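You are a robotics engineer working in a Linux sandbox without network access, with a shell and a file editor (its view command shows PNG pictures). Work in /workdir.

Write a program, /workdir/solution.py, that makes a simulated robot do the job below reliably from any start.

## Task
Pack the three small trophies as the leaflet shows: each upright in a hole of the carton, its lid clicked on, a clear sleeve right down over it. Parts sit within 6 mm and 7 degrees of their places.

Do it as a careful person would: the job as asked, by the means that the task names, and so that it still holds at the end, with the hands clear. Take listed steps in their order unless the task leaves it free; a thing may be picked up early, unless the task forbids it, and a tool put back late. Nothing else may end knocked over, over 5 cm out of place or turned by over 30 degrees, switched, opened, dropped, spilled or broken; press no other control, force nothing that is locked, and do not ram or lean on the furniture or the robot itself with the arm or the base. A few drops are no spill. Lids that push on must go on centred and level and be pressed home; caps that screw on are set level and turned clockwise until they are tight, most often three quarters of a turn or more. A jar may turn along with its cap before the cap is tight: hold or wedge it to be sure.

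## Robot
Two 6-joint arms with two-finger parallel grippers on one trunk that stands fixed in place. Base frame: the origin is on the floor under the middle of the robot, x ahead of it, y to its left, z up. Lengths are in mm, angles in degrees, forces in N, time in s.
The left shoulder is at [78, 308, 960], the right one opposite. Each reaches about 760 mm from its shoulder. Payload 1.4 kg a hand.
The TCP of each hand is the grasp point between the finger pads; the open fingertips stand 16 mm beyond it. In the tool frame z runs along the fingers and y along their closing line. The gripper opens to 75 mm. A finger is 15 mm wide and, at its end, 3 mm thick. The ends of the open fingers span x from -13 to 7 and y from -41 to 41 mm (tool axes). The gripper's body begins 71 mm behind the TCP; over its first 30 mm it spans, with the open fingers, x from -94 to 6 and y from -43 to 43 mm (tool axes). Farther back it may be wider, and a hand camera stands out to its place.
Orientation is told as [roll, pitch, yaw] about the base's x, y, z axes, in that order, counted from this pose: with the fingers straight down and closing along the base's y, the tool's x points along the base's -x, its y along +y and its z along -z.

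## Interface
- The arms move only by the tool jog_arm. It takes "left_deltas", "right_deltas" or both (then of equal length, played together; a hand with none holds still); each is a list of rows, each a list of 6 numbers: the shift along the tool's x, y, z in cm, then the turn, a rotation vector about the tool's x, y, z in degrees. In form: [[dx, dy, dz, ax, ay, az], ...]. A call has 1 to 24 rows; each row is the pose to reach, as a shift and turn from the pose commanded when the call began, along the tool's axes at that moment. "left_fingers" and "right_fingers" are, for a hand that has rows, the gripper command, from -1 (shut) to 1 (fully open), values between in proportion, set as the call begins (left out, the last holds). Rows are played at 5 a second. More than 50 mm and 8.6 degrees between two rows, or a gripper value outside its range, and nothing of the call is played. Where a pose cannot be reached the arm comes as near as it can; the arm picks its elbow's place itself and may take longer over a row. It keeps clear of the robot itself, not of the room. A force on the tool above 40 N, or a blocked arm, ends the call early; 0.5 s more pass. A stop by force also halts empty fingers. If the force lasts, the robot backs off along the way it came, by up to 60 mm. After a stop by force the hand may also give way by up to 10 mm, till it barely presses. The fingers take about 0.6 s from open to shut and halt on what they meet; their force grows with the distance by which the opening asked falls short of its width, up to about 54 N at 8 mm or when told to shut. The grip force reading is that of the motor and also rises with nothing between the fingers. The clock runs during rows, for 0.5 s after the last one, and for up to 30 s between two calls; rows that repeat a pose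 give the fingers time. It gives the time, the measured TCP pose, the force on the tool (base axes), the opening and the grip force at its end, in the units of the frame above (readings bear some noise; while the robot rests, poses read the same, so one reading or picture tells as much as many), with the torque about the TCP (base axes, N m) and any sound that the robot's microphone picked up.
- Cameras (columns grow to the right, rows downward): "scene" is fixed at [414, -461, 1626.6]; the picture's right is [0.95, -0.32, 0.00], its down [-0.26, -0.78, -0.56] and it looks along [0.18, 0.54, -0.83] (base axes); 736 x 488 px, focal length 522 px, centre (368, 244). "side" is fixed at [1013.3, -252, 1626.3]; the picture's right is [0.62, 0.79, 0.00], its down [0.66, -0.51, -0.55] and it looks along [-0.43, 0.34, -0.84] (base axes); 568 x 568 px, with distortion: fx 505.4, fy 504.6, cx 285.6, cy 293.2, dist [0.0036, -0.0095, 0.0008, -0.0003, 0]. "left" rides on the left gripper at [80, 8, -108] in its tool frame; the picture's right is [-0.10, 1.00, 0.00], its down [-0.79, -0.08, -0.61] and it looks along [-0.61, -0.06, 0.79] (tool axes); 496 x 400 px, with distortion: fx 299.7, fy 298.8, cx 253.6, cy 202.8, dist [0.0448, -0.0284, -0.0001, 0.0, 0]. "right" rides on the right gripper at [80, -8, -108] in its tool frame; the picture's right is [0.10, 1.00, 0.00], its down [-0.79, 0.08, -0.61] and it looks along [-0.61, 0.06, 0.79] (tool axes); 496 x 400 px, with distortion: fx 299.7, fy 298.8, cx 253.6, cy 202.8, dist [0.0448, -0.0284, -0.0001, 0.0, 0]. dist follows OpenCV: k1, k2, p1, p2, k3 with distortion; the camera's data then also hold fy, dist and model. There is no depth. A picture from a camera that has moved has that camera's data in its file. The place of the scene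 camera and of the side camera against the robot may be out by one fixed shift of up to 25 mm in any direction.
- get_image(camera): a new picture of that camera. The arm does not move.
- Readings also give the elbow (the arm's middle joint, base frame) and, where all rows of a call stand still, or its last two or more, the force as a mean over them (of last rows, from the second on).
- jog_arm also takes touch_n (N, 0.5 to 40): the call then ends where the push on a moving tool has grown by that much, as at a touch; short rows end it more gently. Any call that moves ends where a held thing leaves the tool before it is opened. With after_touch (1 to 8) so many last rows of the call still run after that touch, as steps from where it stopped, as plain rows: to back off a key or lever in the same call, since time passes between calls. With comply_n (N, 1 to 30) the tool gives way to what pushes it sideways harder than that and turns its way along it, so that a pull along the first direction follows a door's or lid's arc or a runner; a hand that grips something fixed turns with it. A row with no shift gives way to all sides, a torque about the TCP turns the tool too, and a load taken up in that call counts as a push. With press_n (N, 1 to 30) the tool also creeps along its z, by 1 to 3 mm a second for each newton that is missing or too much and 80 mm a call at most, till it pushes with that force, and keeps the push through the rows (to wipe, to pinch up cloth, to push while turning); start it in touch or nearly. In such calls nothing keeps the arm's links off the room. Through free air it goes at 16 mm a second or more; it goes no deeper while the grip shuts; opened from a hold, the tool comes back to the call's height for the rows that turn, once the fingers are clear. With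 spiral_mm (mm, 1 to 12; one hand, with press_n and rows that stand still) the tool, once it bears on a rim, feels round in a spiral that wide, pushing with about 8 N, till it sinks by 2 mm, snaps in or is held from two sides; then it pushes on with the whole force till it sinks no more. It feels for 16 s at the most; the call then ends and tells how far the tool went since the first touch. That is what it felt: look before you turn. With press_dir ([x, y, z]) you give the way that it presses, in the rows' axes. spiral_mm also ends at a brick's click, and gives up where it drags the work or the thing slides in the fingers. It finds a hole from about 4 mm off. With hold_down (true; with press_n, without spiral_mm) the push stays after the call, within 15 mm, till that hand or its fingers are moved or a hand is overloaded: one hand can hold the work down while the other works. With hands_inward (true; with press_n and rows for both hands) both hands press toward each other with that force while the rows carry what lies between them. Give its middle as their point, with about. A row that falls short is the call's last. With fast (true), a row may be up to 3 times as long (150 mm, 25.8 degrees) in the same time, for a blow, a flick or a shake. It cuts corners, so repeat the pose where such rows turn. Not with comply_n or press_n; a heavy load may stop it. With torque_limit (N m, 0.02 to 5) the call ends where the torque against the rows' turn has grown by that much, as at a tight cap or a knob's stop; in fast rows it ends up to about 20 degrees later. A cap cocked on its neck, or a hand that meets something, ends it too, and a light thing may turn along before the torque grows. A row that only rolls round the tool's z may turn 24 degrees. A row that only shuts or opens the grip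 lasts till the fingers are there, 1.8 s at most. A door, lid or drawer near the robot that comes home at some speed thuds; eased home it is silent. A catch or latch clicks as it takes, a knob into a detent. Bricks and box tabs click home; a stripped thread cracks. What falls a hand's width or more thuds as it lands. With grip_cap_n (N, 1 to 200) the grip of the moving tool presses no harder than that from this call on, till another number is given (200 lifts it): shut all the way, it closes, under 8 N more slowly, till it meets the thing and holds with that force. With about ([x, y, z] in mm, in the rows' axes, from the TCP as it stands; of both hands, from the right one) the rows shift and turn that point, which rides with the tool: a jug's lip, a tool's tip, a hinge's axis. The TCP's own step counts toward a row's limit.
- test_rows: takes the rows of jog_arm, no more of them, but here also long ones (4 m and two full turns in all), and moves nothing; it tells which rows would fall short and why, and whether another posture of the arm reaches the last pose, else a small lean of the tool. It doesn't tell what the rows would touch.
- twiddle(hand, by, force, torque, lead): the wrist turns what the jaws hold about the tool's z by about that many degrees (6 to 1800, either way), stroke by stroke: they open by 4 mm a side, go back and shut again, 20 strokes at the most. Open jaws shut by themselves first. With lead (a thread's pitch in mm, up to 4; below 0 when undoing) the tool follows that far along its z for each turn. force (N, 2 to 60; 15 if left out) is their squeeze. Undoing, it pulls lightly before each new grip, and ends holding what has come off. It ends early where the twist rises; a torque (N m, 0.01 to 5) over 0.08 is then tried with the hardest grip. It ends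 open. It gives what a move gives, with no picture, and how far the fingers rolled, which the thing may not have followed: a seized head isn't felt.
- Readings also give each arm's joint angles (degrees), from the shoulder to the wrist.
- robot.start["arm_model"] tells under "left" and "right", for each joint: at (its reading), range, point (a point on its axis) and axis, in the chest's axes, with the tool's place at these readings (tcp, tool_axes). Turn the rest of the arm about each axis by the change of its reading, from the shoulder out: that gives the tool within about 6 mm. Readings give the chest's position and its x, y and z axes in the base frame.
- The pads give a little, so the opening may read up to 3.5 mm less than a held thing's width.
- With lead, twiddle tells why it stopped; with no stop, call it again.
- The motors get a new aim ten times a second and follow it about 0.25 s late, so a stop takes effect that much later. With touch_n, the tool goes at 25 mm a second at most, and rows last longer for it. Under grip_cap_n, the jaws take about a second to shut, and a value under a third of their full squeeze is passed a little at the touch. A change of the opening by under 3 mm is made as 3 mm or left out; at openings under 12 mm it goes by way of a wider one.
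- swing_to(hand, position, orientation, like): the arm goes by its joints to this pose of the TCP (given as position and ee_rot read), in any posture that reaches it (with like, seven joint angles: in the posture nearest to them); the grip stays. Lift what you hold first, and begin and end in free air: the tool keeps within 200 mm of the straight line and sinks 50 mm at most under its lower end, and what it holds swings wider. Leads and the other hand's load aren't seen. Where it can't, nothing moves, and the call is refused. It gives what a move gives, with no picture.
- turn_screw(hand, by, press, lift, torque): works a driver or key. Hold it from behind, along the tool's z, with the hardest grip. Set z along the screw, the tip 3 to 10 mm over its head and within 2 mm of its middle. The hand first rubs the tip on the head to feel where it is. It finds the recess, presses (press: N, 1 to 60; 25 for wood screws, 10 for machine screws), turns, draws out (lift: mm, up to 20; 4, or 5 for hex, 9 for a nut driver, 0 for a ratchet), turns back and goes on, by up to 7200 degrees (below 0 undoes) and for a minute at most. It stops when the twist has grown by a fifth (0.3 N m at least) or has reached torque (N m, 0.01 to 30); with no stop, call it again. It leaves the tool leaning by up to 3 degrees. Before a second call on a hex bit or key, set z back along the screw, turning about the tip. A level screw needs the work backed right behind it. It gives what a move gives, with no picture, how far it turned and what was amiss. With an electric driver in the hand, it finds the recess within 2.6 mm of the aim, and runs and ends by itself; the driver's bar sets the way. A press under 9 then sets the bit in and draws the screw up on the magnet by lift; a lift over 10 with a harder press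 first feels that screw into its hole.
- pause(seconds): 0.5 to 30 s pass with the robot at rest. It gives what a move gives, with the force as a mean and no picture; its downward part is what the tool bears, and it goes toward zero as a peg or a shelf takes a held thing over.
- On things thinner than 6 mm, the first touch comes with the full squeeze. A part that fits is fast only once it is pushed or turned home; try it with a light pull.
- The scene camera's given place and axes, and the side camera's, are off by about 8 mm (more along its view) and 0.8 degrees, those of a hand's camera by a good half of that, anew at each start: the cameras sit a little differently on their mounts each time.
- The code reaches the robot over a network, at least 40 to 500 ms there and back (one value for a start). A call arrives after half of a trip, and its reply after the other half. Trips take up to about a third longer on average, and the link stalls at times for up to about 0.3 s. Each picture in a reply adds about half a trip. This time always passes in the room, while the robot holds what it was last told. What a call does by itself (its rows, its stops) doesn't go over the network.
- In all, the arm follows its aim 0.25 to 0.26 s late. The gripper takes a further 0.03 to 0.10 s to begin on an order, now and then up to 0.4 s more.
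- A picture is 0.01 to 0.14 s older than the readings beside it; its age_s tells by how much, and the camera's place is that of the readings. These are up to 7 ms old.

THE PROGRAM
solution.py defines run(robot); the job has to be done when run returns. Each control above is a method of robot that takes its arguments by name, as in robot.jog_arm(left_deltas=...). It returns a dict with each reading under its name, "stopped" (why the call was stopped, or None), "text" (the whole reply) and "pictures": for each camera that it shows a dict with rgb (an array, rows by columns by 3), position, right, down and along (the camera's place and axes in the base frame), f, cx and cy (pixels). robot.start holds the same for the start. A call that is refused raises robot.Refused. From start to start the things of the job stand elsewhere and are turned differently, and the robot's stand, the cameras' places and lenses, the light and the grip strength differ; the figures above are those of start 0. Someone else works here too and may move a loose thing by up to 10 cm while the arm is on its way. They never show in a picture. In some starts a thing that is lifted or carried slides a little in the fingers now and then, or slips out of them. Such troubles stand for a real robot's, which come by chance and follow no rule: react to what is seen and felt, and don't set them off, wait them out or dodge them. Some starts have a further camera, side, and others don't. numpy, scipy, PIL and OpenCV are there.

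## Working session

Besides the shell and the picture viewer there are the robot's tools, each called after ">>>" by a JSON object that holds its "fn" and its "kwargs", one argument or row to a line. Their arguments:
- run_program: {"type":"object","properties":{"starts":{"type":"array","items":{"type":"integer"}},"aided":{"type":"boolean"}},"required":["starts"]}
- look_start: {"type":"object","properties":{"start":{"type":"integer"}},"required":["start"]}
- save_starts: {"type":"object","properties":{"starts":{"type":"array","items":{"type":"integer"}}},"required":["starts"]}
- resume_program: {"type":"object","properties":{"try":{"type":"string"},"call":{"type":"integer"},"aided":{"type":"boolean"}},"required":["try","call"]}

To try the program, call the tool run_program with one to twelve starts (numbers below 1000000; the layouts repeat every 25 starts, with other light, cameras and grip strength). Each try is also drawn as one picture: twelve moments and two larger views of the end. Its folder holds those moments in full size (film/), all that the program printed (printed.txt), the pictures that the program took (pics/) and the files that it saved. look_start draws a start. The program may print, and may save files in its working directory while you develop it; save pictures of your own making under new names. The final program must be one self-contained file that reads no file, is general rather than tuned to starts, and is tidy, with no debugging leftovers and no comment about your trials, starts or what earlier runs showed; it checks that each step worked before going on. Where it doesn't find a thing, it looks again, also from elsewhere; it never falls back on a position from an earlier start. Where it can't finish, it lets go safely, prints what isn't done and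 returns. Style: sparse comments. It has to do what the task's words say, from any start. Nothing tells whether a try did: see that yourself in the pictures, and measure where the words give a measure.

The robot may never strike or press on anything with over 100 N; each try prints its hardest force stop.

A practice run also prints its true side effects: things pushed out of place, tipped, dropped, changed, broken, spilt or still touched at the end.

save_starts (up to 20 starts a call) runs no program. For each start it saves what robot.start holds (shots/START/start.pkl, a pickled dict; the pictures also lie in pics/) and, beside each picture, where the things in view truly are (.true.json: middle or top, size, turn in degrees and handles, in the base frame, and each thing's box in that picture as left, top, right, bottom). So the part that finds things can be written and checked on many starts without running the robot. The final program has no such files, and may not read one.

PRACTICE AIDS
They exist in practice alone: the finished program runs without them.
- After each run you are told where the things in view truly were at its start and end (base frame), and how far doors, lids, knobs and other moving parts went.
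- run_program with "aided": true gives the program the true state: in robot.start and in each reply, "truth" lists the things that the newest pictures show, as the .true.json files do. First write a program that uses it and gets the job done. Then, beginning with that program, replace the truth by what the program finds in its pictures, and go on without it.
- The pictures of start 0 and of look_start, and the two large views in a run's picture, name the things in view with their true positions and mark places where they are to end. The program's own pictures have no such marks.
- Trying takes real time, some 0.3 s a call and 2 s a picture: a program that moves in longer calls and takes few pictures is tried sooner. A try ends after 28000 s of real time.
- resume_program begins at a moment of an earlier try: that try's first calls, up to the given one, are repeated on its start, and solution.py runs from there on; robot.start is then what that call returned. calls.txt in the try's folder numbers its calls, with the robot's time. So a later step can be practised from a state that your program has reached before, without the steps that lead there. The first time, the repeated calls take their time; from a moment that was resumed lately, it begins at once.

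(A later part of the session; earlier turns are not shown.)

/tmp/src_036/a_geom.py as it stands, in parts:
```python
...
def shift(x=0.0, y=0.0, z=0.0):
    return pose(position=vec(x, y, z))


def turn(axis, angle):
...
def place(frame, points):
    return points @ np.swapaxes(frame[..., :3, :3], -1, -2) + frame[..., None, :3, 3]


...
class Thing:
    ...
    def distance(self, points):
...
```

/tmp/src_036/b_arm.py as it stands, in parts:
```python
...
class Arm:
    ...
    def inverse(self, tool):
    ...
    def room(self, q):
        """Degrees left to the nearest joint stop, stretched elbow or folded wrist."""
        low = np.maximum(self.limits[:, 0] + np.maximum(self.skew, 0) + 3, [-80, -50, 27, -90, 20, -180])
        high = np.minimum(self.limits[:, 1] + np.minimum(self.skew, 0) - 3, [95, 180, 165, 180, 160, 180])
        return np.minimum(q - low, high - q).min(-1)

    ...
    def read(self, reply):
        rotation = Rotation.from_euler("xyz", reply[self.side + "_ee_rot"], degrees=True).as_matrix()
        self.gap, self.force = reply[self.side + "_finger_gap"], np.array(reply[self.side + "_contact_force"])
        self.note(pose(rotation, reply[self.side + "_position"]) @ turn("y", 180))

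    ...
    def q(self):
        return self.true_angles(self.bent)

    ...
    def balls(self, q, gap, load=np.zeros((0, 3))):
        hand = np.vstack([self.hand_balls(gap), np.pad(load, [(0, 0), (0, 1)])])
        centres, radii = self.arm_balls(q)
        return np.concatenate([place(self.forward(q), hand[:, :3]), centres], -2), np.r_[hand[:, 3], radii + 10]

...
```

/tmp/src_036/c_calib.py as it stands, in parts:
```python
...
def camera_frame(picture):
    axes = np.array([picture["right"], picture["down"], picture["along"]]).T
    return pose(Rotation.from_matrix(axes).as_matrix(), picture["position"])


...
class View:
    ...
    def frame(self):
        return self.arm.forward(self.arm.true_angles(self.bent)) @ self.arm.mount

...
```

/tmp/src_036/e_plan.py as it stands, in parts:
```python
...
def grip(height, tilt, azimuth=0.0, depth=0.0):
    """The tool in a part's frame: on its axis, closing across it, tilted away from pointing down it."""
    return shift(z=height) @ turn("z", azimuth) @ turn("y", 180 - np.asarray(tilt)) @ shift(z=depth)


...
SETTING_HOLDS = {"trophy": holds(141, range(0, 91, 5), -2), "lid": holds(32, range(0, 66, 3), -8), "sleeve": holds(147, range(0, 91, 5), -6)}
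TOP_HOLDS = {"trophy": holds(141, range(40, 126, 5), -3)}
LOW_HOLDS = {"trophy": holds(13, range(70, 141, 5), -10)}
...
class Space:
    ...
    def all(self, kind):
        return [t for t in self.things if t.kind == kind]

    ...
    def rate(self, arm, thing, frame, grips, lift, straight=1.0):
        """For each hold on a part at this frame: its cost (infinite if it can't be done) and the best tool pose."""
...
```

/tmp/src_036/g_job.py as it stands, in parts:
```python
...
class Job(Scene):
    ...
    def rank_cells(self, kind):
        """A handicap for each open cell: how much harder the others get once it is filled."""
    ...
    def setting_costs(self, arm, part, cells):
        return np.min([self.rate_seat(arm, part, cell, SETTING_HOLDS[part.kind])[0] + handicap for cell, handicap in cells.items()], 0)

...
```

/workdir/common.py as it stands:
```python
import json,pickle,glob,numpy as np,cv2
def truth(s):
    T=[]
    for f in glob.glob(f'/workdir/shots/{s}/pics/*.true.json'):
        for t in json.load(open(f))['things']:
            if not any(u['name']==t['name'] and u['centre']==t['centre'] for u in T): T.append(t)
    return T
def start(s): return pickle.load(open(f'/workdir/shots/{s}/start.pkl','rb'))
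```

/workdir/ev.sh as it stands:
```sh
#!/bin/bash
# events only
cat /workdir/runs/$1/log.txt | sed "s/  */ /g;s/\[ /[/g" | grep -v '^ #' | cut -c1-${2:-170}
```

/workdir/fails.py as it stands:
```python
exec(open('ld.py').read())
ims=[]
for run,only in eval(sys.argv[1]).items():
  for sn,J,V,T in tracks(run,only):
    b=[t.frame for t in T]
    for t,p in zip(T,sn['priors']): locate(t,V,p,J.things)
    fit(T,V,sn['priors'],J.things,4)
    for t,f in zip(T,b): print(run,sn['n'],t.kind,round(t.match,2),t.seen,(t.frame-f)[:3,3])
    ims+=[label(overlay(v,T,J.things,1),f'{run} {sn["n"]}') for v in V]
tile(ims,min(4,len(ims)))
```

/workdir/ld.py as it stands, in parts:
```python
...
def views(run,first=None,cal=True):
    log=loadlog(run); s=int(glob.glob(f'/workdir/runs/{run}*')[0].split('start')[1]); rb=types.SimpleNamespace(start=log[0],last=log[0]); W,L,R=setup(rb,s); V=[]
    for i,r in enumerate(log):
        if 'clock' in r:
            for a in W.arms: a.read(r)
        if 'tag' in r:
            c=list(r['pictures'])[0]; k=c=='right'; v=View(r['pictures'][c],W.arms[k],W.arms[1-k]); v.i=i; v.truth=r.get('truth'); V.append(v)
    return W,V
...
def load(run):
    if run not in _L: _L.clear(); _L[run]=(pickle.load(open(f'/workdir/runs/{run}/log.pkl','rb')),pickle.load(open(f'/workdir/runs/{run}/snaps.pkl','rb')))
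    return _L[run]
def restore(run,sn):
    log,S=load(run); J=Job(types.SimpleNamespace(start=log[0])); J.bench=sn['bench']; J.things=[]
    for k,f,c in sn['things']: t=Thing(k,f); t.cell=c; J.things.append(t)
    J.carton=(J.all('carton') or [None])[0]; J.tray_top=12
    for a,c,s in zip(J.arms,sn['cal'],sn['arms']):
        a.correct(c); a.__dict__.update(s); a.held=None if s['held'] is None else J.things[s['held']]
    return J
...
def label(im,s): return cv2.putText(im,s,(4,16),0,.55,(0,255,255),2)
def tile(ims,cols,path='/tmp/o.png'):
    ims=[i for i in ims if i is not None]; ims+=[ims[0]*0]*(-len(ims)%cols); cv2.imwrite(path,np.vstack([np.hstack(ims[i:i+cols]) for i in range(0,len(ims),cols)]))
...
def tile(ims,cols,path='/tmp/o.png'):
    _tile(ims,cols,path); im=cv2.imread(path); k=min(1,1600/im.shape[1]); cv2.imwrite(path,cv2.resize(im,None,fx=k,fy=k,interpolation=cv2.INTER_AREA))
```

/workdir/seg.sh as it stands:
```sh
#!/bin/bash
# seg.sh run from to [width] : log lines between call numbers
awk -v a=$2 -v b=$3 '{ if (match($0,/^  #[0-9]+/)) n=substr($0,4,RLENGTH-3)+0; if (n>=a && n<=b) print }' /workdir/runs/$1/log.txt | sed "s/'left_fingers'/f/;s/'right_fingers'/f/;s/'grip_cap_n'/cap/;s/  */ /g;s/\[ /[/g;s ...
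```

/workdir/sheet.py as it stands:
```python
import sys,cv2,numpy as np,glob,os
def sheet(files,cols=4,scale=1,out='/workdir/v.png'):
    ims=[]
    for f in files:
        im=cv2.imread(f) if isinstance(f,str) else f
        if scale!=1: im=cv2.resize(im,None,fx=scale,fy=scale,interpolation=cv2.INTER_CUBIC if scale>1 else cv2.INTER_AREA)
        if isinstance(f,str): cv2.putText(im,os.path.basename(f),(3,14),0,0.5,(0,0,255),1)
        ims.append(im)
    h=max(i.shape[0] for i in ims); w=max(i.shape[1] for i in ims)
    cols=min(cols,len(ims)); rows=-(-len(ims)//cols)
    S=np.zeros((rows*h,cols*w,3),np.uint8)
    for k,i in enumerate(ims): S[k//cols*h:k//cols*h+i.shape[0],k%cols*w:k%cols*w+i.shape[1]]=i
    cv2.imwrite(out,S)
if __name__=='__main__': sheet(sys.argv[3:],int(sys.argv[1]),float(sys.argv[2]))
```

View /tmp/o.png

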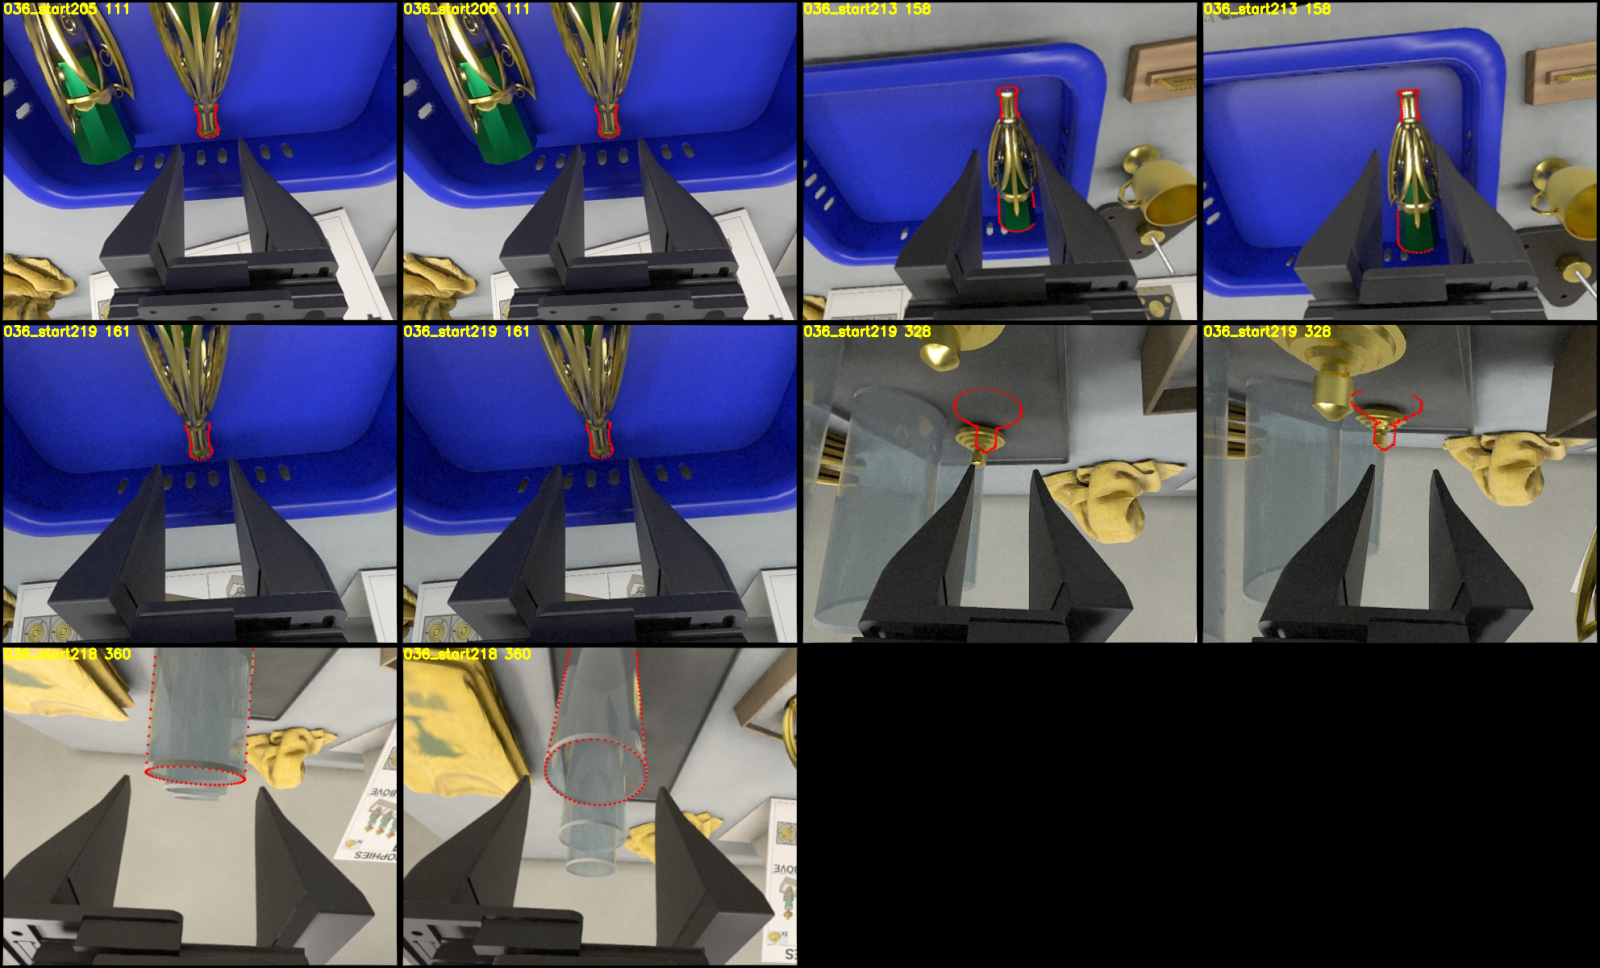

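```bash
cd /workdir && ./seg.sh 036_start209 59 69 120; ./seg.sh 036_start209 130 143 120; ./ev.sh 036_start209 100 | grep '^ crate'; ./seg.sh 036_start209 690 737 120 | grep -v settle; ./ev.sh 036_start219 100 | grep -E '^ lid|survey|grasp.*lid'
```

```text
 #59 r 22 p [359.5 -363.5 1110.2] F [0.2 1.0 0.1] gap 74.9 0.0 
 crate [240.4 565.3 749.3] ax[0.01 0. 1. ] m0.85 n291 e6.0
 carton [449.4 336.3 747.9] ax[0. -0. 1.] m0.55 n1830 e14.1
 sleeve [729.3 205.2 750.3] ax[0. 0. 1.] m0.40 n851 e7.4
 sleeve [585.4 60.5 751. ] ax[0. -0. 1.] m0.36 n743 e5.6
 sleeve [656.8 133.4 750.7] ax[0. -0. 1.] m0.31 n774 e4.4
 trophy [298.8 612.3 764.9] ax[-0.78 -0.62 0.09] m0.34 n656 e4.7
 trophy [132.2 583.2 767. ] ax[0.77 0.64 0.06] m0.35 n541 e4.3
 trophy [232.6 454.5 766.3] ax[0.78 0.62 0.08] m0.37 n408 e4.3
 lid [592.8 198.2 752.4] ax[-0. 0. 1.] m0.58 n442 e8.7
 lid [656.8 262.3 751.8] ax[0. 0. 1.] m0.59 n408 e8.6
 lid [528.5 134.4 752.6] ax[-0. 0. 1.] m0.50 n522 e7.7
 cal [0. -0.17 0.26 2.29 1.37 -3.73] [3.62 -1.41 -1.76 0.35 0.03 0.17] [0.43 3.18 -0.29 0. 0.01 -0.17]
 cal [0. -0.37 -0.36 2.69 1.22 -0.47] [-3.17 -1.22 1. -0.27 -0.24 -0.27] [-0.33 -2.66 0.16 0. -0.01 0.22]
== advance trophy #59
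== grasp left trophy [232.6 454.5 766.3] ax[0.78 0.62 0.08] m0.37 n408 e4.3 h141 tilt 95 q [-40.3 35.46 104.94 30.17 89.
 #60 l 11 {f: 0.65} p [327.5 537.2 832.8] F [-0.3 0.3 2.0] gap 61.9 0.0 
 #62 l 4 {f: 0.65} p [336.9 544.7 833.5] F [-2.6 -2.4 -0.2] gap 61.9 0.1 
 track#63 trophy [232.5 454. 765.7] ax[0.78 0.62 0.09] m0.46 n82 e2.8 moved [-0.2 -0.5 -0.6] 1.1deg
 #64 l 3 p [339.7 546.7 810.0] F [-1.4 0.3 3.4] gap 61.9 0.1 
 #65 l 4 p [342.9 550.2 789.2] F [-2.3 -2.2 3.8] gap 61.9 0.0 
 #66 l 1 p [341.7 550.4 786.2] F [-1.7 -1.4 3.3] gap 61.9 0.0 
 #67 l 1 p [341.4 550.8 785.9] F [-0.2 -1.3 3.4] gap 61.9 0.2 
 # settle 2 [0.2 -0.9 3.5] -> [-0.7 -0.9 0.2]
 #68 l 1 {cap: 25 f: -1.0} p [340.6 551.2 784.0] F [-4.8 -6.2 3.3] gap 42.9 26.5 
 #69 l 8 p [340.4 548.8 851.8] F [-0.4 0.1 -1.4] gap 42.9 26.2 
== advance trophy #69
 #130 r 17 p [359.1 -363.1 1112.4] F [0.2 -0.1 0.1] gap 74.6 0.0 
== grasp left trophy [132.2 583.2 767. ] ax[0.77 0.64 0.06] m0.35 n541 e4.3 h141 tilt 95 q [-63.2 44.21 89.7 38.47 86.6 
 #131 l 17 {f: 0.65} p [229.7 680.8 832.5] F [-0.9 -4.6 0.3] gap 63.7 0.1 
 #133 l 2 {f: 0.65} p [231.6 681.9 834.3] F [-0.3 -1.8 -0.5] gap 63.7 0.0 
 track#134 trophy [132.5 581.9 765.6] ax[0.77 0.63 0.09] m0.41 n86 e2.3 moved [0.3 -1.3 -1.4] 2.0deg
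 #135 l 3 p [234.6 680.6 813.3] F [-1.3 -0.2 0.7] gap 63.7 0.1 
 #136 l 1 p [235.0 679.9 810.7] F [0.3 1.4 0.6] gap 63.7 0.0 
 #137 l 1 p [236.4 679.8 812.1] F [-2.1 -2.5 -0.8] gap 63.7 0.0 
 # settle 2 [-1.2 -0. 1.2] -> [0.6 -0.7 -0. ]
 #138 l 4 p [237.3 682.6 790.0] F [-1.7 -2.8 2.8] gap 63.7 0.1 
 #139 l 1 p [238.0 684.5 786.2] F [2.6 6.7 1.1] gap 63.4 0.2 
 #140 l 1 p [238.8 684.2 786.0] F [-0.3 0.5 0.1] gap 63.7 0.1 
 # settle 2 [-1.8 -1. 2.6] -> [-0.3 0.5 -1.5]
 #141 l 1 {cap: 25 f: -1.0} p [239.3 684.5 785.8] F [0.0 -0.4 0.4] gap 42.9 25.6 
 #142 l 7 p [238.3 683.5 854.6] F [1.3 -0.4 -1.3] gap 42.9 25.1 
== advance trophy #142
 #143 l 24 p [557.2 265.6 1056.9] F [-0.3 0.7 -1.3] gap 42.9 24.7 
== grasp right trophy [508.4 280.9 914.9] ax[0.41 -0.11 0.91] m0.41 n86 e2.3 h13 tilt 90 q [45.92 66.78 55.1 -27.34 69.6
 crate [240.4 565.3 749.3] ax[0.01 0. 1. ] m0.85 n291 e6.0
 crate [243.9 570.7 748.7] ax[-0. -0. 1.] m0.77 n217 e4.0
 crate [259.3 581. 749.3] ax[0. 0. 1.] m0.69 n238 e2.9
 crate [259.3 581.4 748.8] ax[0. 0. 1.] m0.74 n88 e2.3
 crate [260.9 602.4 741.2] ax[0. 0. 1.] m0.64 n63 e1.1
 #690 l 1 p [438.2 332.2 1111.9] F [1.3 0.0 0.3] gap 71.8 13.4 
 #691 l 1 p [440.2 333.8 1113.3] F [-5.3 -1.8 -5.9] gap 71.8 13.1 
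 #692 l 1 p [441.0 332.0 1115.2] F [0.4 1.5 -0.3] gap 71.8 12.8 
 #693 l 8 p [440.7 332.3 1032.7] F [0.8 0.1 0.5] gap 71.2 14.5 
 #695 r 3 {f: 1.0} p [357.0 141.2 916.4] F [-2.3 -2.2 0.2] gap 74.9 0.0 
 track#697 sleeve [449.9 338.8 866.8] ax[0.01 -0.01 1. ] m0.46 n144 e3.8 moved [1.9 2.6 -2.9] 1.0deg
 track#697 carton [446.7 333.1 748.5] ax[-0.01 -0.01 1. ] m0.62 n150 e4.9 moved [-0.4 -1.6 -0.1] 0.2deg
 #698 l 2 p [436.1 327.9 1035.7] F [1.0 0.7 0.3] gap 71.2 15.0 
 #699 l 1 p [435.9 329.2 1037.8] F [-2.4 -1.0 -1.4] gap 71.2 14.7 
 #701 r 3 {f: 1.0} p [328.6 108.0 940.5] F [3.0 1.7 -0.8] gap 74.9 0.1 
 track#703 sleeve [448.1 334.9 871.4] ax[-0. -0.01 1. ] m0.48 n143 e4.0 moved [0.4 0.6 -0. ] 0.2deg
 track#703 carton [446.9 332.9 748.7] ax[-0.01 -0.01 1. ] m0.65 n153 e5.3 moved [0.2 -0.2 0.2] 0.2deg
 #704 l 1 p [436.2 327.5 1037.5] F [0.6 0.3 0.3] gap 71.2 15.0 
 #705 l 1 p [437.1 327.9 1036.2] F [1.4 0.0 2.9] gap 71.2 15.3 
 #706 l 1 p [437.1 328.4 1035.8] F [-2.5 -0.7 0.4] gap 71.2 14.8 
 #707 l 1 p [436.7 329.3 1035.1] F [0.4 0.2 1.4] gap 71.2 14.9 
 #708 l 1 p [437.9 330.2 1034.7] F [-0.2 0.1 2.7] gap 71.2 14.6 
 #709 l 1 p [438.8 329.1 1034.5] F [0.3 -0.1 3.4] gap 71.2 15.0 
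 creep (98 80) False [5.1 2.2 94.6] #709
 #710 l 2 p [435.8 328.0 1035.3] F [3.4 1.9 1.0] gap 71.2 14.9 
 #712 r 3 {f: 1.0} p [357.6 139.7 916.3] F [-7.0 -4.4 0.6] gap 74.9 0.1 
 track#714 sleeve [446.8 335.2 869.6] ax[-0. -0.02 1. ] m0.49 n143 e4.1 moved [0.2 0.2 0.2] 0.3deg
 track#714 carton [447.1 332.7 748.7] ax[-0. -0.01 1. ] m0.66 n154 e5.5 moved [0.2 -0.2 0. ] 0.1deg
 #715 l 1 p [438.1 328.9 1037.8] F [-5.8 -0.9 -4.3] gap 71.2 14.8 
 #716 l 1 p [437.9 328.4 1036.9] F [-0.3 -0.1 1.0] gap 71.2 14.9 
 #717 l 1 p [438.2 329.6 1035.8] F [-3.4 -1.7 -2.6] gap 71.2 15.2 
 #718 l 1 p [439.0 328.0 1035.6] F [2.1 1.5 3.0] gap 71.2 14.7 
 #719 l 1 p [439.4 328.5 1034.8] F [0.4 0.5 2.9] gap 71.2 15.1 
 #720 l 1 p [439.5 329.3 1034.5] F [-1.5 -0.1 2.5] gap 71.2 15.0 
 creep (98 80) False [3.8 1.3 94.7] #720
 #721 l 3 p [436.7 328.2 1034.9] F [1.4 1.0 -0.2] gap 71.2 14.4 
 #723 r 3 {f: 1.0} p [329.9 109.0 938.6] F [2.3 2.0 -1.6] gap 74.9 0.0 
 track#725 sleeve [446.8 336.5 869.3] ax[0.01 -0.03 1. ] m0.47 n143 e3.9 moved [0.1 0.6 -0.1] 0.4deg
 track#725 carton [447.1 332.4 748.9] ax[-0. -0.01 1. ] m0.66 n154 e5.5 moved [0. -0.3 0.2] 0.0deg
 #726 l 1 p [436.5 326.9 1037.7] F [1.3 0.9 -1.1] gap 71.2 14.7 
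 #727 l 1 p [437.3 327.8 1038.1] F [-2.4 -2.2 -3.0] gap 71.2 14.8 
 #728 l 1 p [437.0 328.1 1038.4] F [0.6 0.3 -0.6] gap 71.2 14.4 
 #730 r 3 {f: 1.0} p [355.4 139.8 914.9] F [-2.0 -2.8 1.3] gap 74.9 0.1 
 track#732 sleeve [449.3 332.2 872.5] ax[-0. -0. 1.] m0.45 n140 e3.6 moved [-0. -1. 0.] 0.5deg
 track#732 carton [447. 332.5 748.8] ax[-0. -0.01 1. ] m0.66 n152 e5.4 moved [-0.1 0.1 -0.1] 0.0deg
 #733 l 1 p [437.0 328.7 1038.9] F [-0.5 0.2 2.2] gap 71.2 14.9 
 #734 l 1 p [436.9 326.1 1036.7] F [-2.0 -0.8 -0.4] gap 71.2 14.7 
 #735 l 1 p [438.6 327.1 1035.4] F [1.1 0.3 4.5] gap 71.2 14.8 
 #736 l 1 p [438.6 326.7 1035.1] F [-0.4 0.2 1.9] gap 71.2 14.8 
 #737 l 1 p [439.1 329.0 1035.3] F [3.5 -2.7 4.6] gap 71.2 14.8 
 creep (98 80) False [5.2 1. 95.2] #737
== survey (False,) {}
 lid [472.9 -229.7 742.5] ax[-0. 0. 1.] m0.63 n496 e10.4
 lid [382.8 -226.1 742.7] ax[-0. 0. 1.] m0.59 n492 e9.5
 lid [563.1 -233.4 742.9] ax[0. 0. 1.] m0.57 n494 e9.2
== survey (False,) {}
 lid [563.5 -233.9 742.7] ax[0. -0. 1.] m0.67 n220 e7.5
 lid [473.6 -230.1 742.4] ax[-0. 0. 1.] m0.58 n236 e6.4
 lid [383. -226.4 742.6] ax[-0. 0. 1.] m0.50 n288 e5.8
== survey (True,) {}
 lid [563.3 -234.1 743.1] ax[0. 0. 1.] m0.55 n331 e7.0
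 lid [382.4 -224.7 742.6] ax[-0. 0. 1.] m0.41 n304 e4.3
 lid [473.5 -230.1 742.7] ax[-0. 0. 1.] m0.32 n61 e1.3
== grasp right lid [563.3 -234.1 743.1] ax[0. 0. 1.] m0.55 n331 e7.0 h38 tilt 42 q [11.54 41.35 103.
== grasp right lid [473.5 -230.1 742.7] ax[-0. 0. 1.] m0.32 n61 e1.3 h38 tilt 42 q [16.81 29.29 125.
== survey (False,) {}
 lid2 [404.3 -104.2 887.2] ax[0. 0. 1.] m0.56 n268 e6.6
 lid [382.9 -225.4 743.2] ax[-0. 0. 1.] m0.71 n227 e8.3
 lid [520.7 -271.9 743.1] ax[-0. -0. 1.] m0.60 n176 e5.9
== grasp right lid [382.9 -225.4 743.2] ax[-0. 0. 1.] m0.71 n227 e8.3 h39 tilt 27 q [15.58 17.82 136
== grasp right lid [520.7 -271.9 743.1] ax[-0. -0. 1.] m0.60 n176 e5.9 h37 tilt 51 q [16.99 53.56 79
```

```bash
cd /workdir && ./ev.sh 036_start209 100 | grep -o 'track#[0-9]*' | uniq | tr '\n' ' '
```

```text
track#63 track#75 track#91 track#106 track#111 track#129 track#134 track#148 track#165 track#178 track#186 track#202 track#233 track#245 track#251 track#269 track#274 track#290 track#319 track#330 track#339 track#359 track#364 track#374 track#380 track#400 track#405 track#419 track#425 track#448 track#453 track#465 track#471 track#494 track#499 track#513 track#534 track#541 track#558 track#566 track#577 track#596 track#601 track#613 track#622 track#630 track#651 track#670 track#675 track#689 track#697 track#703 track#714 track#725 track#732 track#758 track#764 track#769 track#777 track#791 track#799 track#820 
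```

```bash
cd /workdir && ./seg.sh 036_start209 270 285 120; ./seg.sh 036_start209 738 820 130 | grep -E 'track|creep|==|^ (trophy|lid|carton)'; OMP_NUM_THREADS=1 python3 fails.py "{'036_start209':[274,513,689,703]}"
```

```text
 #270 r 18 p [358.9 -364.8 1112.4] F [4.3 0.9 4.4] gap 74.9 0.1 
== grasp left trophy [303.2 617.1 765.8] ax[-0.78 -0.62 0.08] m0.38 n539 e5.1 h15 tilt -80 q [-52.04 41.5 95.27 37.93 88
 #271 l 14 {f: -0.01} p [287.0 616.8 828.9] F [1.9 1.6 1.2] gap 36.9 0.0 
 #273 l 2 {f: -0.01} p [287.1 616.7 830.1] F [0.4 1.1 -0.8] gap 36.9 0.1 
 track#274 trophy [305. 619.7 764. ] ax[-0.76 -0.64 0.1 ] m0.27 n86 e1.1 moved [1.9 2.6 -1.8] 2.0deg
 #275 l 4 p [292.2 621.4 803.9] F [-1.5 -0.5 2.5] gap 36.9 0.1 
 #276 l 4 p [292.1 620.8 783.2] F [1.6 3.4 -0.1] gap 36.9 0.2 
 #277 l 1 p [291.6 621.6 782.4] F [-0.7 0.5 4.6] gap 36.9 0.0 
 #278 l 1 p [296.6 625.3 777.3] F [-0.4 -0.1 2.7] gap 36.9 0.0 
 # settle 2 [-2.1 -1.7 4.1] -> [2.3 2.8 -2. ]
 #279 l 1 {cap: 25 f: -1.0} p [297.5 624.6 776.9] F [-4.8 -5.8 4.9] gap 18.7 25.3 
 #280 l 8 p [296.4 624.2 846.0] F [2.4 2.3 -3.7] gap 18.7 25.4 
== advance trophy #280
== put_down
 #281 l 24 p [313.4 214.8 843.9] F [-4.1 5.1 1.3] gap 18.5 25.6 
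 #282 l 4 p [291.3 180.4 824.5] F [2.8 -5.1 -2.0] gap 18.5 25.4 
 #283 l 6 p [289.8 182.0 765.7] F [-1.5 1.2 2.3] gap 18.5 25.4 
 #284 l 2 {f: 0.03} p [290.2 180.7 765.4] F [-0.2 0.1 1.1] gap 38.5 0.0 
 #285 l 6 p [286.4 149.1 803.2] F [0.0 1.0 -1.7] gap 38.5 0.0 
== advance trophy #285
== grasp left trophy [301.8 185.2 756.7] ax[0.21 0.61 0.76] m0.27 n86 e1.1 h143 tilt 40 q [-2.69 9.55 121.09 49.9 89.84 
== survey (False,) {}
 carton [446.4 332.7 749.5] ax[-0. -0.01 1. ] m0.74 n311 e9.2
 trophy1 [448.2 332.1 749.5] ax[0. -0.01 1. ] m0.60 n79 e3.9
 trophy2 [476.2 254. 748.4] ax[-0. 0.01 1. ] m0.64 n69 e4.0
 trophy0 [420.4 407.7 750.3] ax[0.02 0.01 1. ] m0.62 n74 e4.0
 lid1 [449.7 334.6 896.1] ax[-0. -0.01 1. ] m0.50 n171 e4.4
 lid2 [473.3 255. 895.2] ax[-0.01 0. 1. ] m0.46 n186 e4.1
 lid0 [423. 410.5 897.5] ax[0.02 -0. 1. ] m0.57 n175 e5.4
== advance sleeve #752
== set_in left cell 1 q [-2.53 -9.76 146.48 -17.72 94.66 2.17]
 track#758 sleeve [440.9 330.1 950.1] ax[-0. -0.01 1. ] m0.50 n171 e4.6 moved [-2.6 -1.8 -1. ] 0.6deg
 track#758 carton [446.8 334.6 748.7] ax[-0.01 -0.01 1. ] m0.65 n137 e5.0 moved [0.5 1.9 -0.8] 0.4deg
 track#758 lid1 [449.5 336.4 895.7] ax[-0.01 -0.01 1. ] m0.50 n174 e4.5 moved [-0.2 1.8 -0.4] 0.4deg
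 track#764 sleeve [450.4 336.1 953.1] ax[-0.01 -0.01 1. ] m0.53 n170 e4.9 moved [1. -0. 0.2] 0.4deg
 track#764 carton [447.1 334.4 748.4] ax[-0.01 -0.01 1. ] m0.63 n135 e4.8 moved [0.2 -0.2 -0.3] 0.2deg
 track#764 lid1 [450.1 337. 895.3] ax[-0.02 -0.01 1. ] m0.52 n176 e4.8 moved [0.6 0.6 -0.5] 0.4deg
 track#769 sleeve [450.6 338.9 871.4] ax[-0.01 -0.02 1. ] m0.50 n190 e4.8 moved [2.7 2.9 1.2] 0.9deg
 track#769 carton [447.6 333.7 747.7] ax[-0.01 -0.01 1. ] m0.65 n132 e5.0 moved [0.5 -0.7 -0.7] 0.1deg
 track#777 sleeve [449. 334.4 872.1] ax[-0.01 -0. 1. ] m0.48 n190 e4.5 moved [-0.3 -0.1 -0.1] 0.1deg
 track#777 carton [447.8 333.8 747.9] ax[-0.01 -0.01 1. ] m0.67 n134 e5.2 moved [0.2 0.2 0.2] 0.1deg
 creep (98 80) True [-0.2 -1.4 78.4] #786
 track#791 sleeve [447.7 334.4 785.9] ax[-0. -0. 1.] m0.44 n212 e4.3 moved [-2.8 -0.4 -5.2] 0.7deg
 track#791 carton [448. 334.5 748.5] ax[-0.01 -0.01 1. ] m0.55 n95 e3.2 moved [0.2 0.7 0.6] 0.1deg
 track#799 sleeve [449.9 333.9 792.2] ax[-0.03 -0. 1. ] m0.43 n213 e4.2 moved [1.9 -0.3 0.5] 0.9deg
 track#799 carton [447.8 334.8 748.7] ax[-0.01 -0.01 1. ] m0.50 n109 e2.9 moved [-0.2 0.3 0.2] 0.1deg
 creep (18 3) True [0.8 0.5 2.8] #813
 track#820 sleeve1 [446.9 334.5 773.1] ax[-0. -0.01 1. ] m0.42 n237 e4.1 moved [-0.6 -0.2 -0.8] 0.7deg
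 track#820 carton [447. 334.2 747.9] ax[-0.02 -0.01 1. ] m0.62 n95 e3.9 moved [-0.8 -0.6 -0.8] 0.0deg
036_start209 274 trophy 0.27 86 [ 1.87  2.59 -1.8 ]
036_start209 513 sleeve 0.69 143 [ 0.52 -1.39 -1.06]
036_start209 513 carton 0.48 135 [ 2.5  -0.42 -1.07]
036_start209 513 lid 0.22 174 [-1.28 -0.86  0.29]
036_start209 689 sleeve 0.44 76 [ 1.77 -0.63  1.24]
036_start209 689 carton 0.63 151 [ 1.15 -0.85 -0.14]
036_start209 689 lid 0.5 171 [1.95 2.4  0.46]
036_start209 703 sleeve 0.48 143 [ 0.37  0.61 -0.03]
036_start209 703 carton 0.65 153 [ 0.21 -0.16  0.22]
```

View /tmp/o.png

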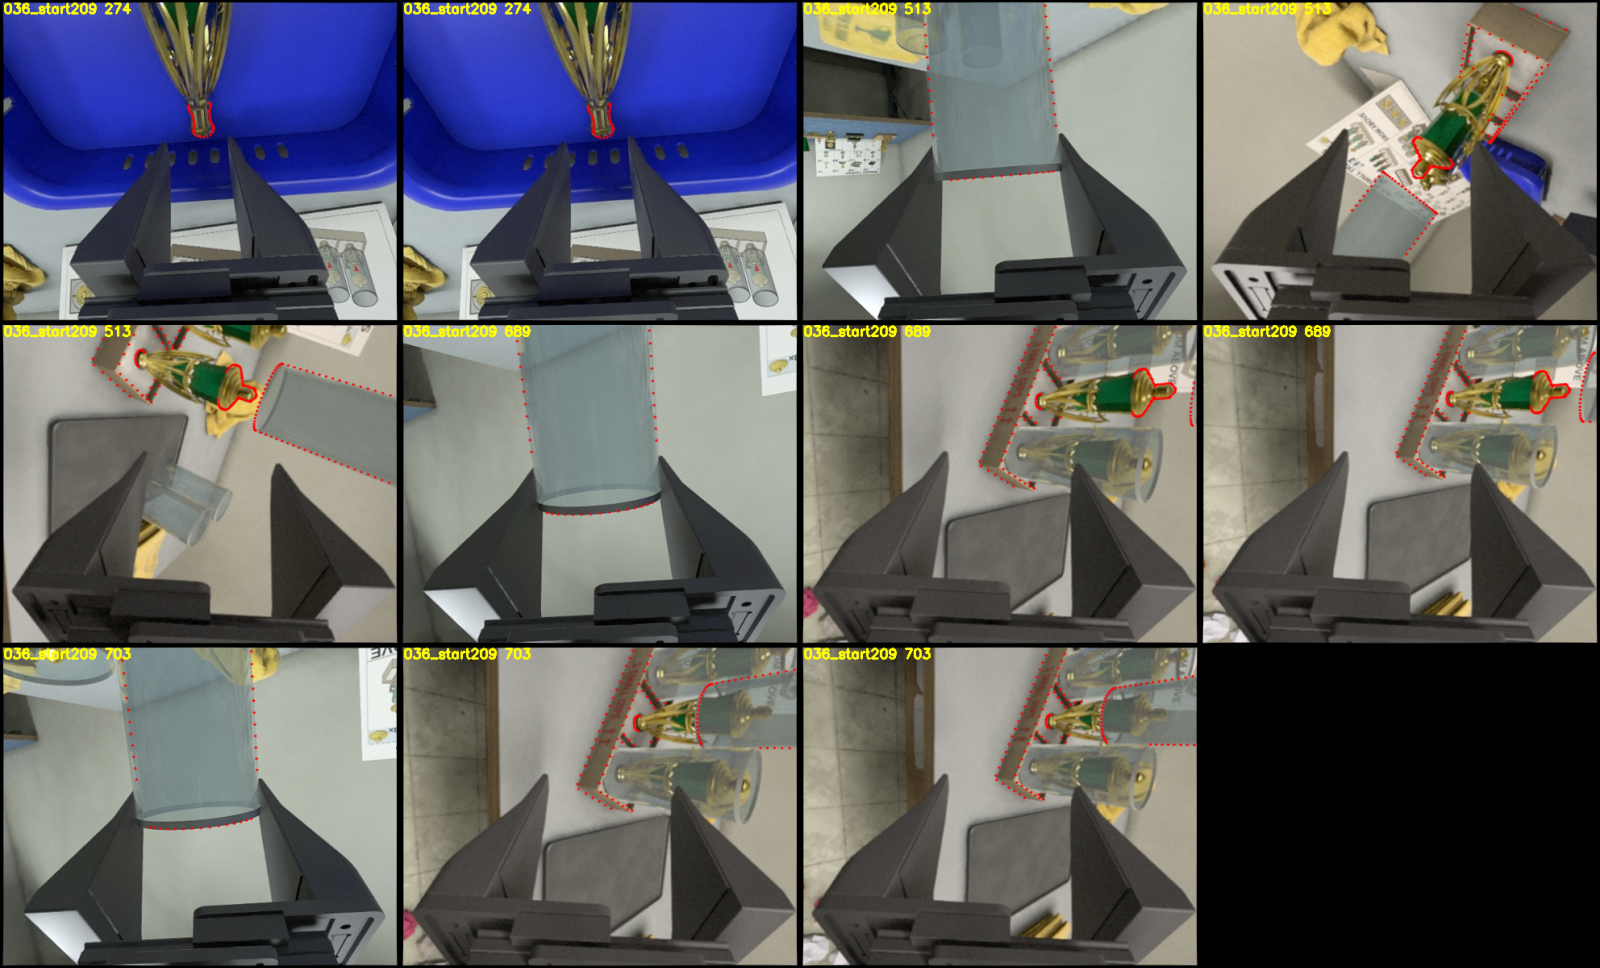

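```bash
cd /workdir && cat > x1.py <<'E'
exec(open('ld.py').read())
run='036_start209'; S=load(run)[1]
for n in (202,269):
    J=restore(run,next(s for s in S if s['what']=='advance' and s['n']==n)); a=J.arms[0]; p=[t for t in J.all('trophy') if t.cell is None][0]; cells=J.rank_cells('trophy')
    print(cells, J.setting_costs(a,p,cells).round(1), a.skew)
    for H in (SETTING_HOLDS,TOP_HOLDS,LOW_HOLDS): print(J.rate(a,p,p.frame,H['trophy'],70)[0].round(1))
    for t in (60,70,80,90,100,-60,-70,-80,-90,-100):
        T=p.frame@turn('z',np.arange(0,360,4))@grip(141,t,0,-2); T=T[T[:,2,2].argmin()]; q=a.inverse(np.array([T,shift(z=70)@T,T@shift(z=-50)]))
        P,r=a.balls(q,63); d=J.distance(P,[p])-r
        if a.room(q).min()>0: print(t,q[0].round(),a.room(q),d.min(1),d.argmin(1),P[0,d[0].argmin()])
E
OMP_NUM_THREADS=1 python3 x1.py
```

```text
{1: 0} [inf inf inf inf inf inf inf inf 8.  3.2 2.7 2.8 2.  1.5 1.2 1.1 1.1 1.1 1.1 1.2 0.9 0.8 0.8 0.7 0.7 0.8 0.8 0.9 1.  1.1 1.4 1.7 2.  2.4 2.8 4.3 inf] [ 0.25  2.52 -5.18  4.34  1.57 -3.69]
[inf inf inf inf inf inf inf inf inf inf inf inf inf inf inf inf inf inf inf inf inf inf inf inf inf inf inf inf inf inf inf inf inf inf inf inf inf]
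[inf inf inf inf inf inf inf inf inf inf inf inf inf inf inf inf inf inf inf inf inf inf inf inf inf inf inf inf inf inf inf inf inf inf inf inf]
[inf inf inf inf inf inf inf inf inf inf inf inf inf inf inf inf inf inf inf inf inf inf inf inf inf inf inf inf inf inf]
-60 [-63.   8. 151.  -1.  80. -22.] [14.33 16.94 14.55] [-70.66  -7.98 -29.54] [72 53 72] [ 82.34 451.19 848.16]
-70 [-60.  13. 141.  12.  84. -21.] [19.73 19.73 18.61] [-53.49 -10.18 -23.19] [72 53 45] [ 93.53 460.09 869.51]
-80 [-58.  20. 131.  24.  88. -19.] [21.97 21.97 21.67] [-34.94 -12.34 -17.87] [72 53 45] [107.45 471.16 888.06]
-90 [-56.  28. 121.  36.  92. -18.] [23.76 23.76 24.  ] [-21.39 -14.39 -11.  ] [21 53 53] [155.61 563.53 824.48]
-100 [-55.  36. 111.  47.  94. -16.] [25.17 24.09 25.76] [-16.26 -14.8   -6.15] [53 53 53] [160.74 544.61 764.2 ]
{1: 0} [inf inf inf inf inf inf inf inf 8.3 3.3 2.7 2.8 1.9 1.4 1.2 1.1 1.1 1.1 1.1 1.3 0.9 0.8 0.8 0.7 0.7 0.8 0.8 0.9 0.9 1.1 1.3 1.7 2.  2.4 2.8 4.  inf] [ 0.25  2.52 -5.18  4.34  1.57 -3.69]
[inf inf inf inf inf inf inf inf inf inf inf inf inf inf inf inf inf inf inf inf inf inf inf inf inf inf inf inf inf inf inf inf inf inf inf inf inf]
[inf inf inf inf inf inf inf inf inf inf inf inf inf inf inf inf inf inf inf inf inf inf inf inf inf inf inf inf inf inf inf inf inf inf inf inf]
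[inf inf inf inf inf inf inf inf inf inf inf inf 3.6 4.  4.6 inf inf inf inf inf inf inf inf inf inf inf inf inf inf inf]
-60 [-63.   9. 150.  -2.  80. -23.] [15.48 16.96 14.56] [-67.8   -5.98 -30.84] [72 72 72] [ 85.2  457.12 847.02]
-70 [-60.  14. 140.  12.  84. -21.] [19.72 19.72 18.57] [-54.53  -6.18 -21.16] [72 53 45] [ 96.32 465.85 868.47]
-80 [-58.  21. 130.  24.  88. -20.] [21.96 21.96 21.64] [-35.85  -8.35 -14.29] [72 53 45] [110.19 476.75 887.15]
-90 [-56.  28. 120.  36.  91. -18.] [23.76 23.76 23.97] [-20.52 -10.41  -7.3 ] [72 53 53] [126.41 489.48 902.48]
-100 [-55.  37. 110.  48.  94. -16.] [25.18 23.89 25.76] [-12.3  -12.3   -2.43] [53 53 53] [164.7  550.4  763.95]
```

```bash
cd /workdir && cat > x1.py <<'E'
exec(open('ld.py').read())
import common
ims=[]
for n in (34,2,64,13):
  st=common.start(n)
  for c in ('scene','side'):
    if c not in st['pictures']: continue
    p=st['pictures'][c]; F=camera_frame(p); im=cv2.resize((255*(p['rgb'][...,::-1]/255.)**.6).astype(np.uint8),None,fx=2,fy=2,interpolation=cv2.INTER_CUBIC)
    def pr(P): l=place(inv(F),np.array([P],float))[0]; return (int(2*(l[0]/l[2]*p['f']+p['cx'])),int(2*(l[1]/l[2]*p['f']+p['cy'])))
    for x,z,col in ((135,905,(0,0,255)),(176,848,(0,255,0))):
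        for y in range(-600,601,50): cv2.circle(im,pr((x,y,z)),2,col,-1); y%100 or cv2.putText(im,str(y),pr((x,y,z)),0,.5,col)
    u=pr((130,400,860)); ims.append(label(cv2.warpAffine(im,np.array([[1,0,260-u[0]],[0,1,260-u[1]]],float),(520,520)),f'{n} {c}'))
tile(ims[:6],3)
E
OMP_NUM_THREADS=1 python3 x1.py
```

```text
(no output)
```

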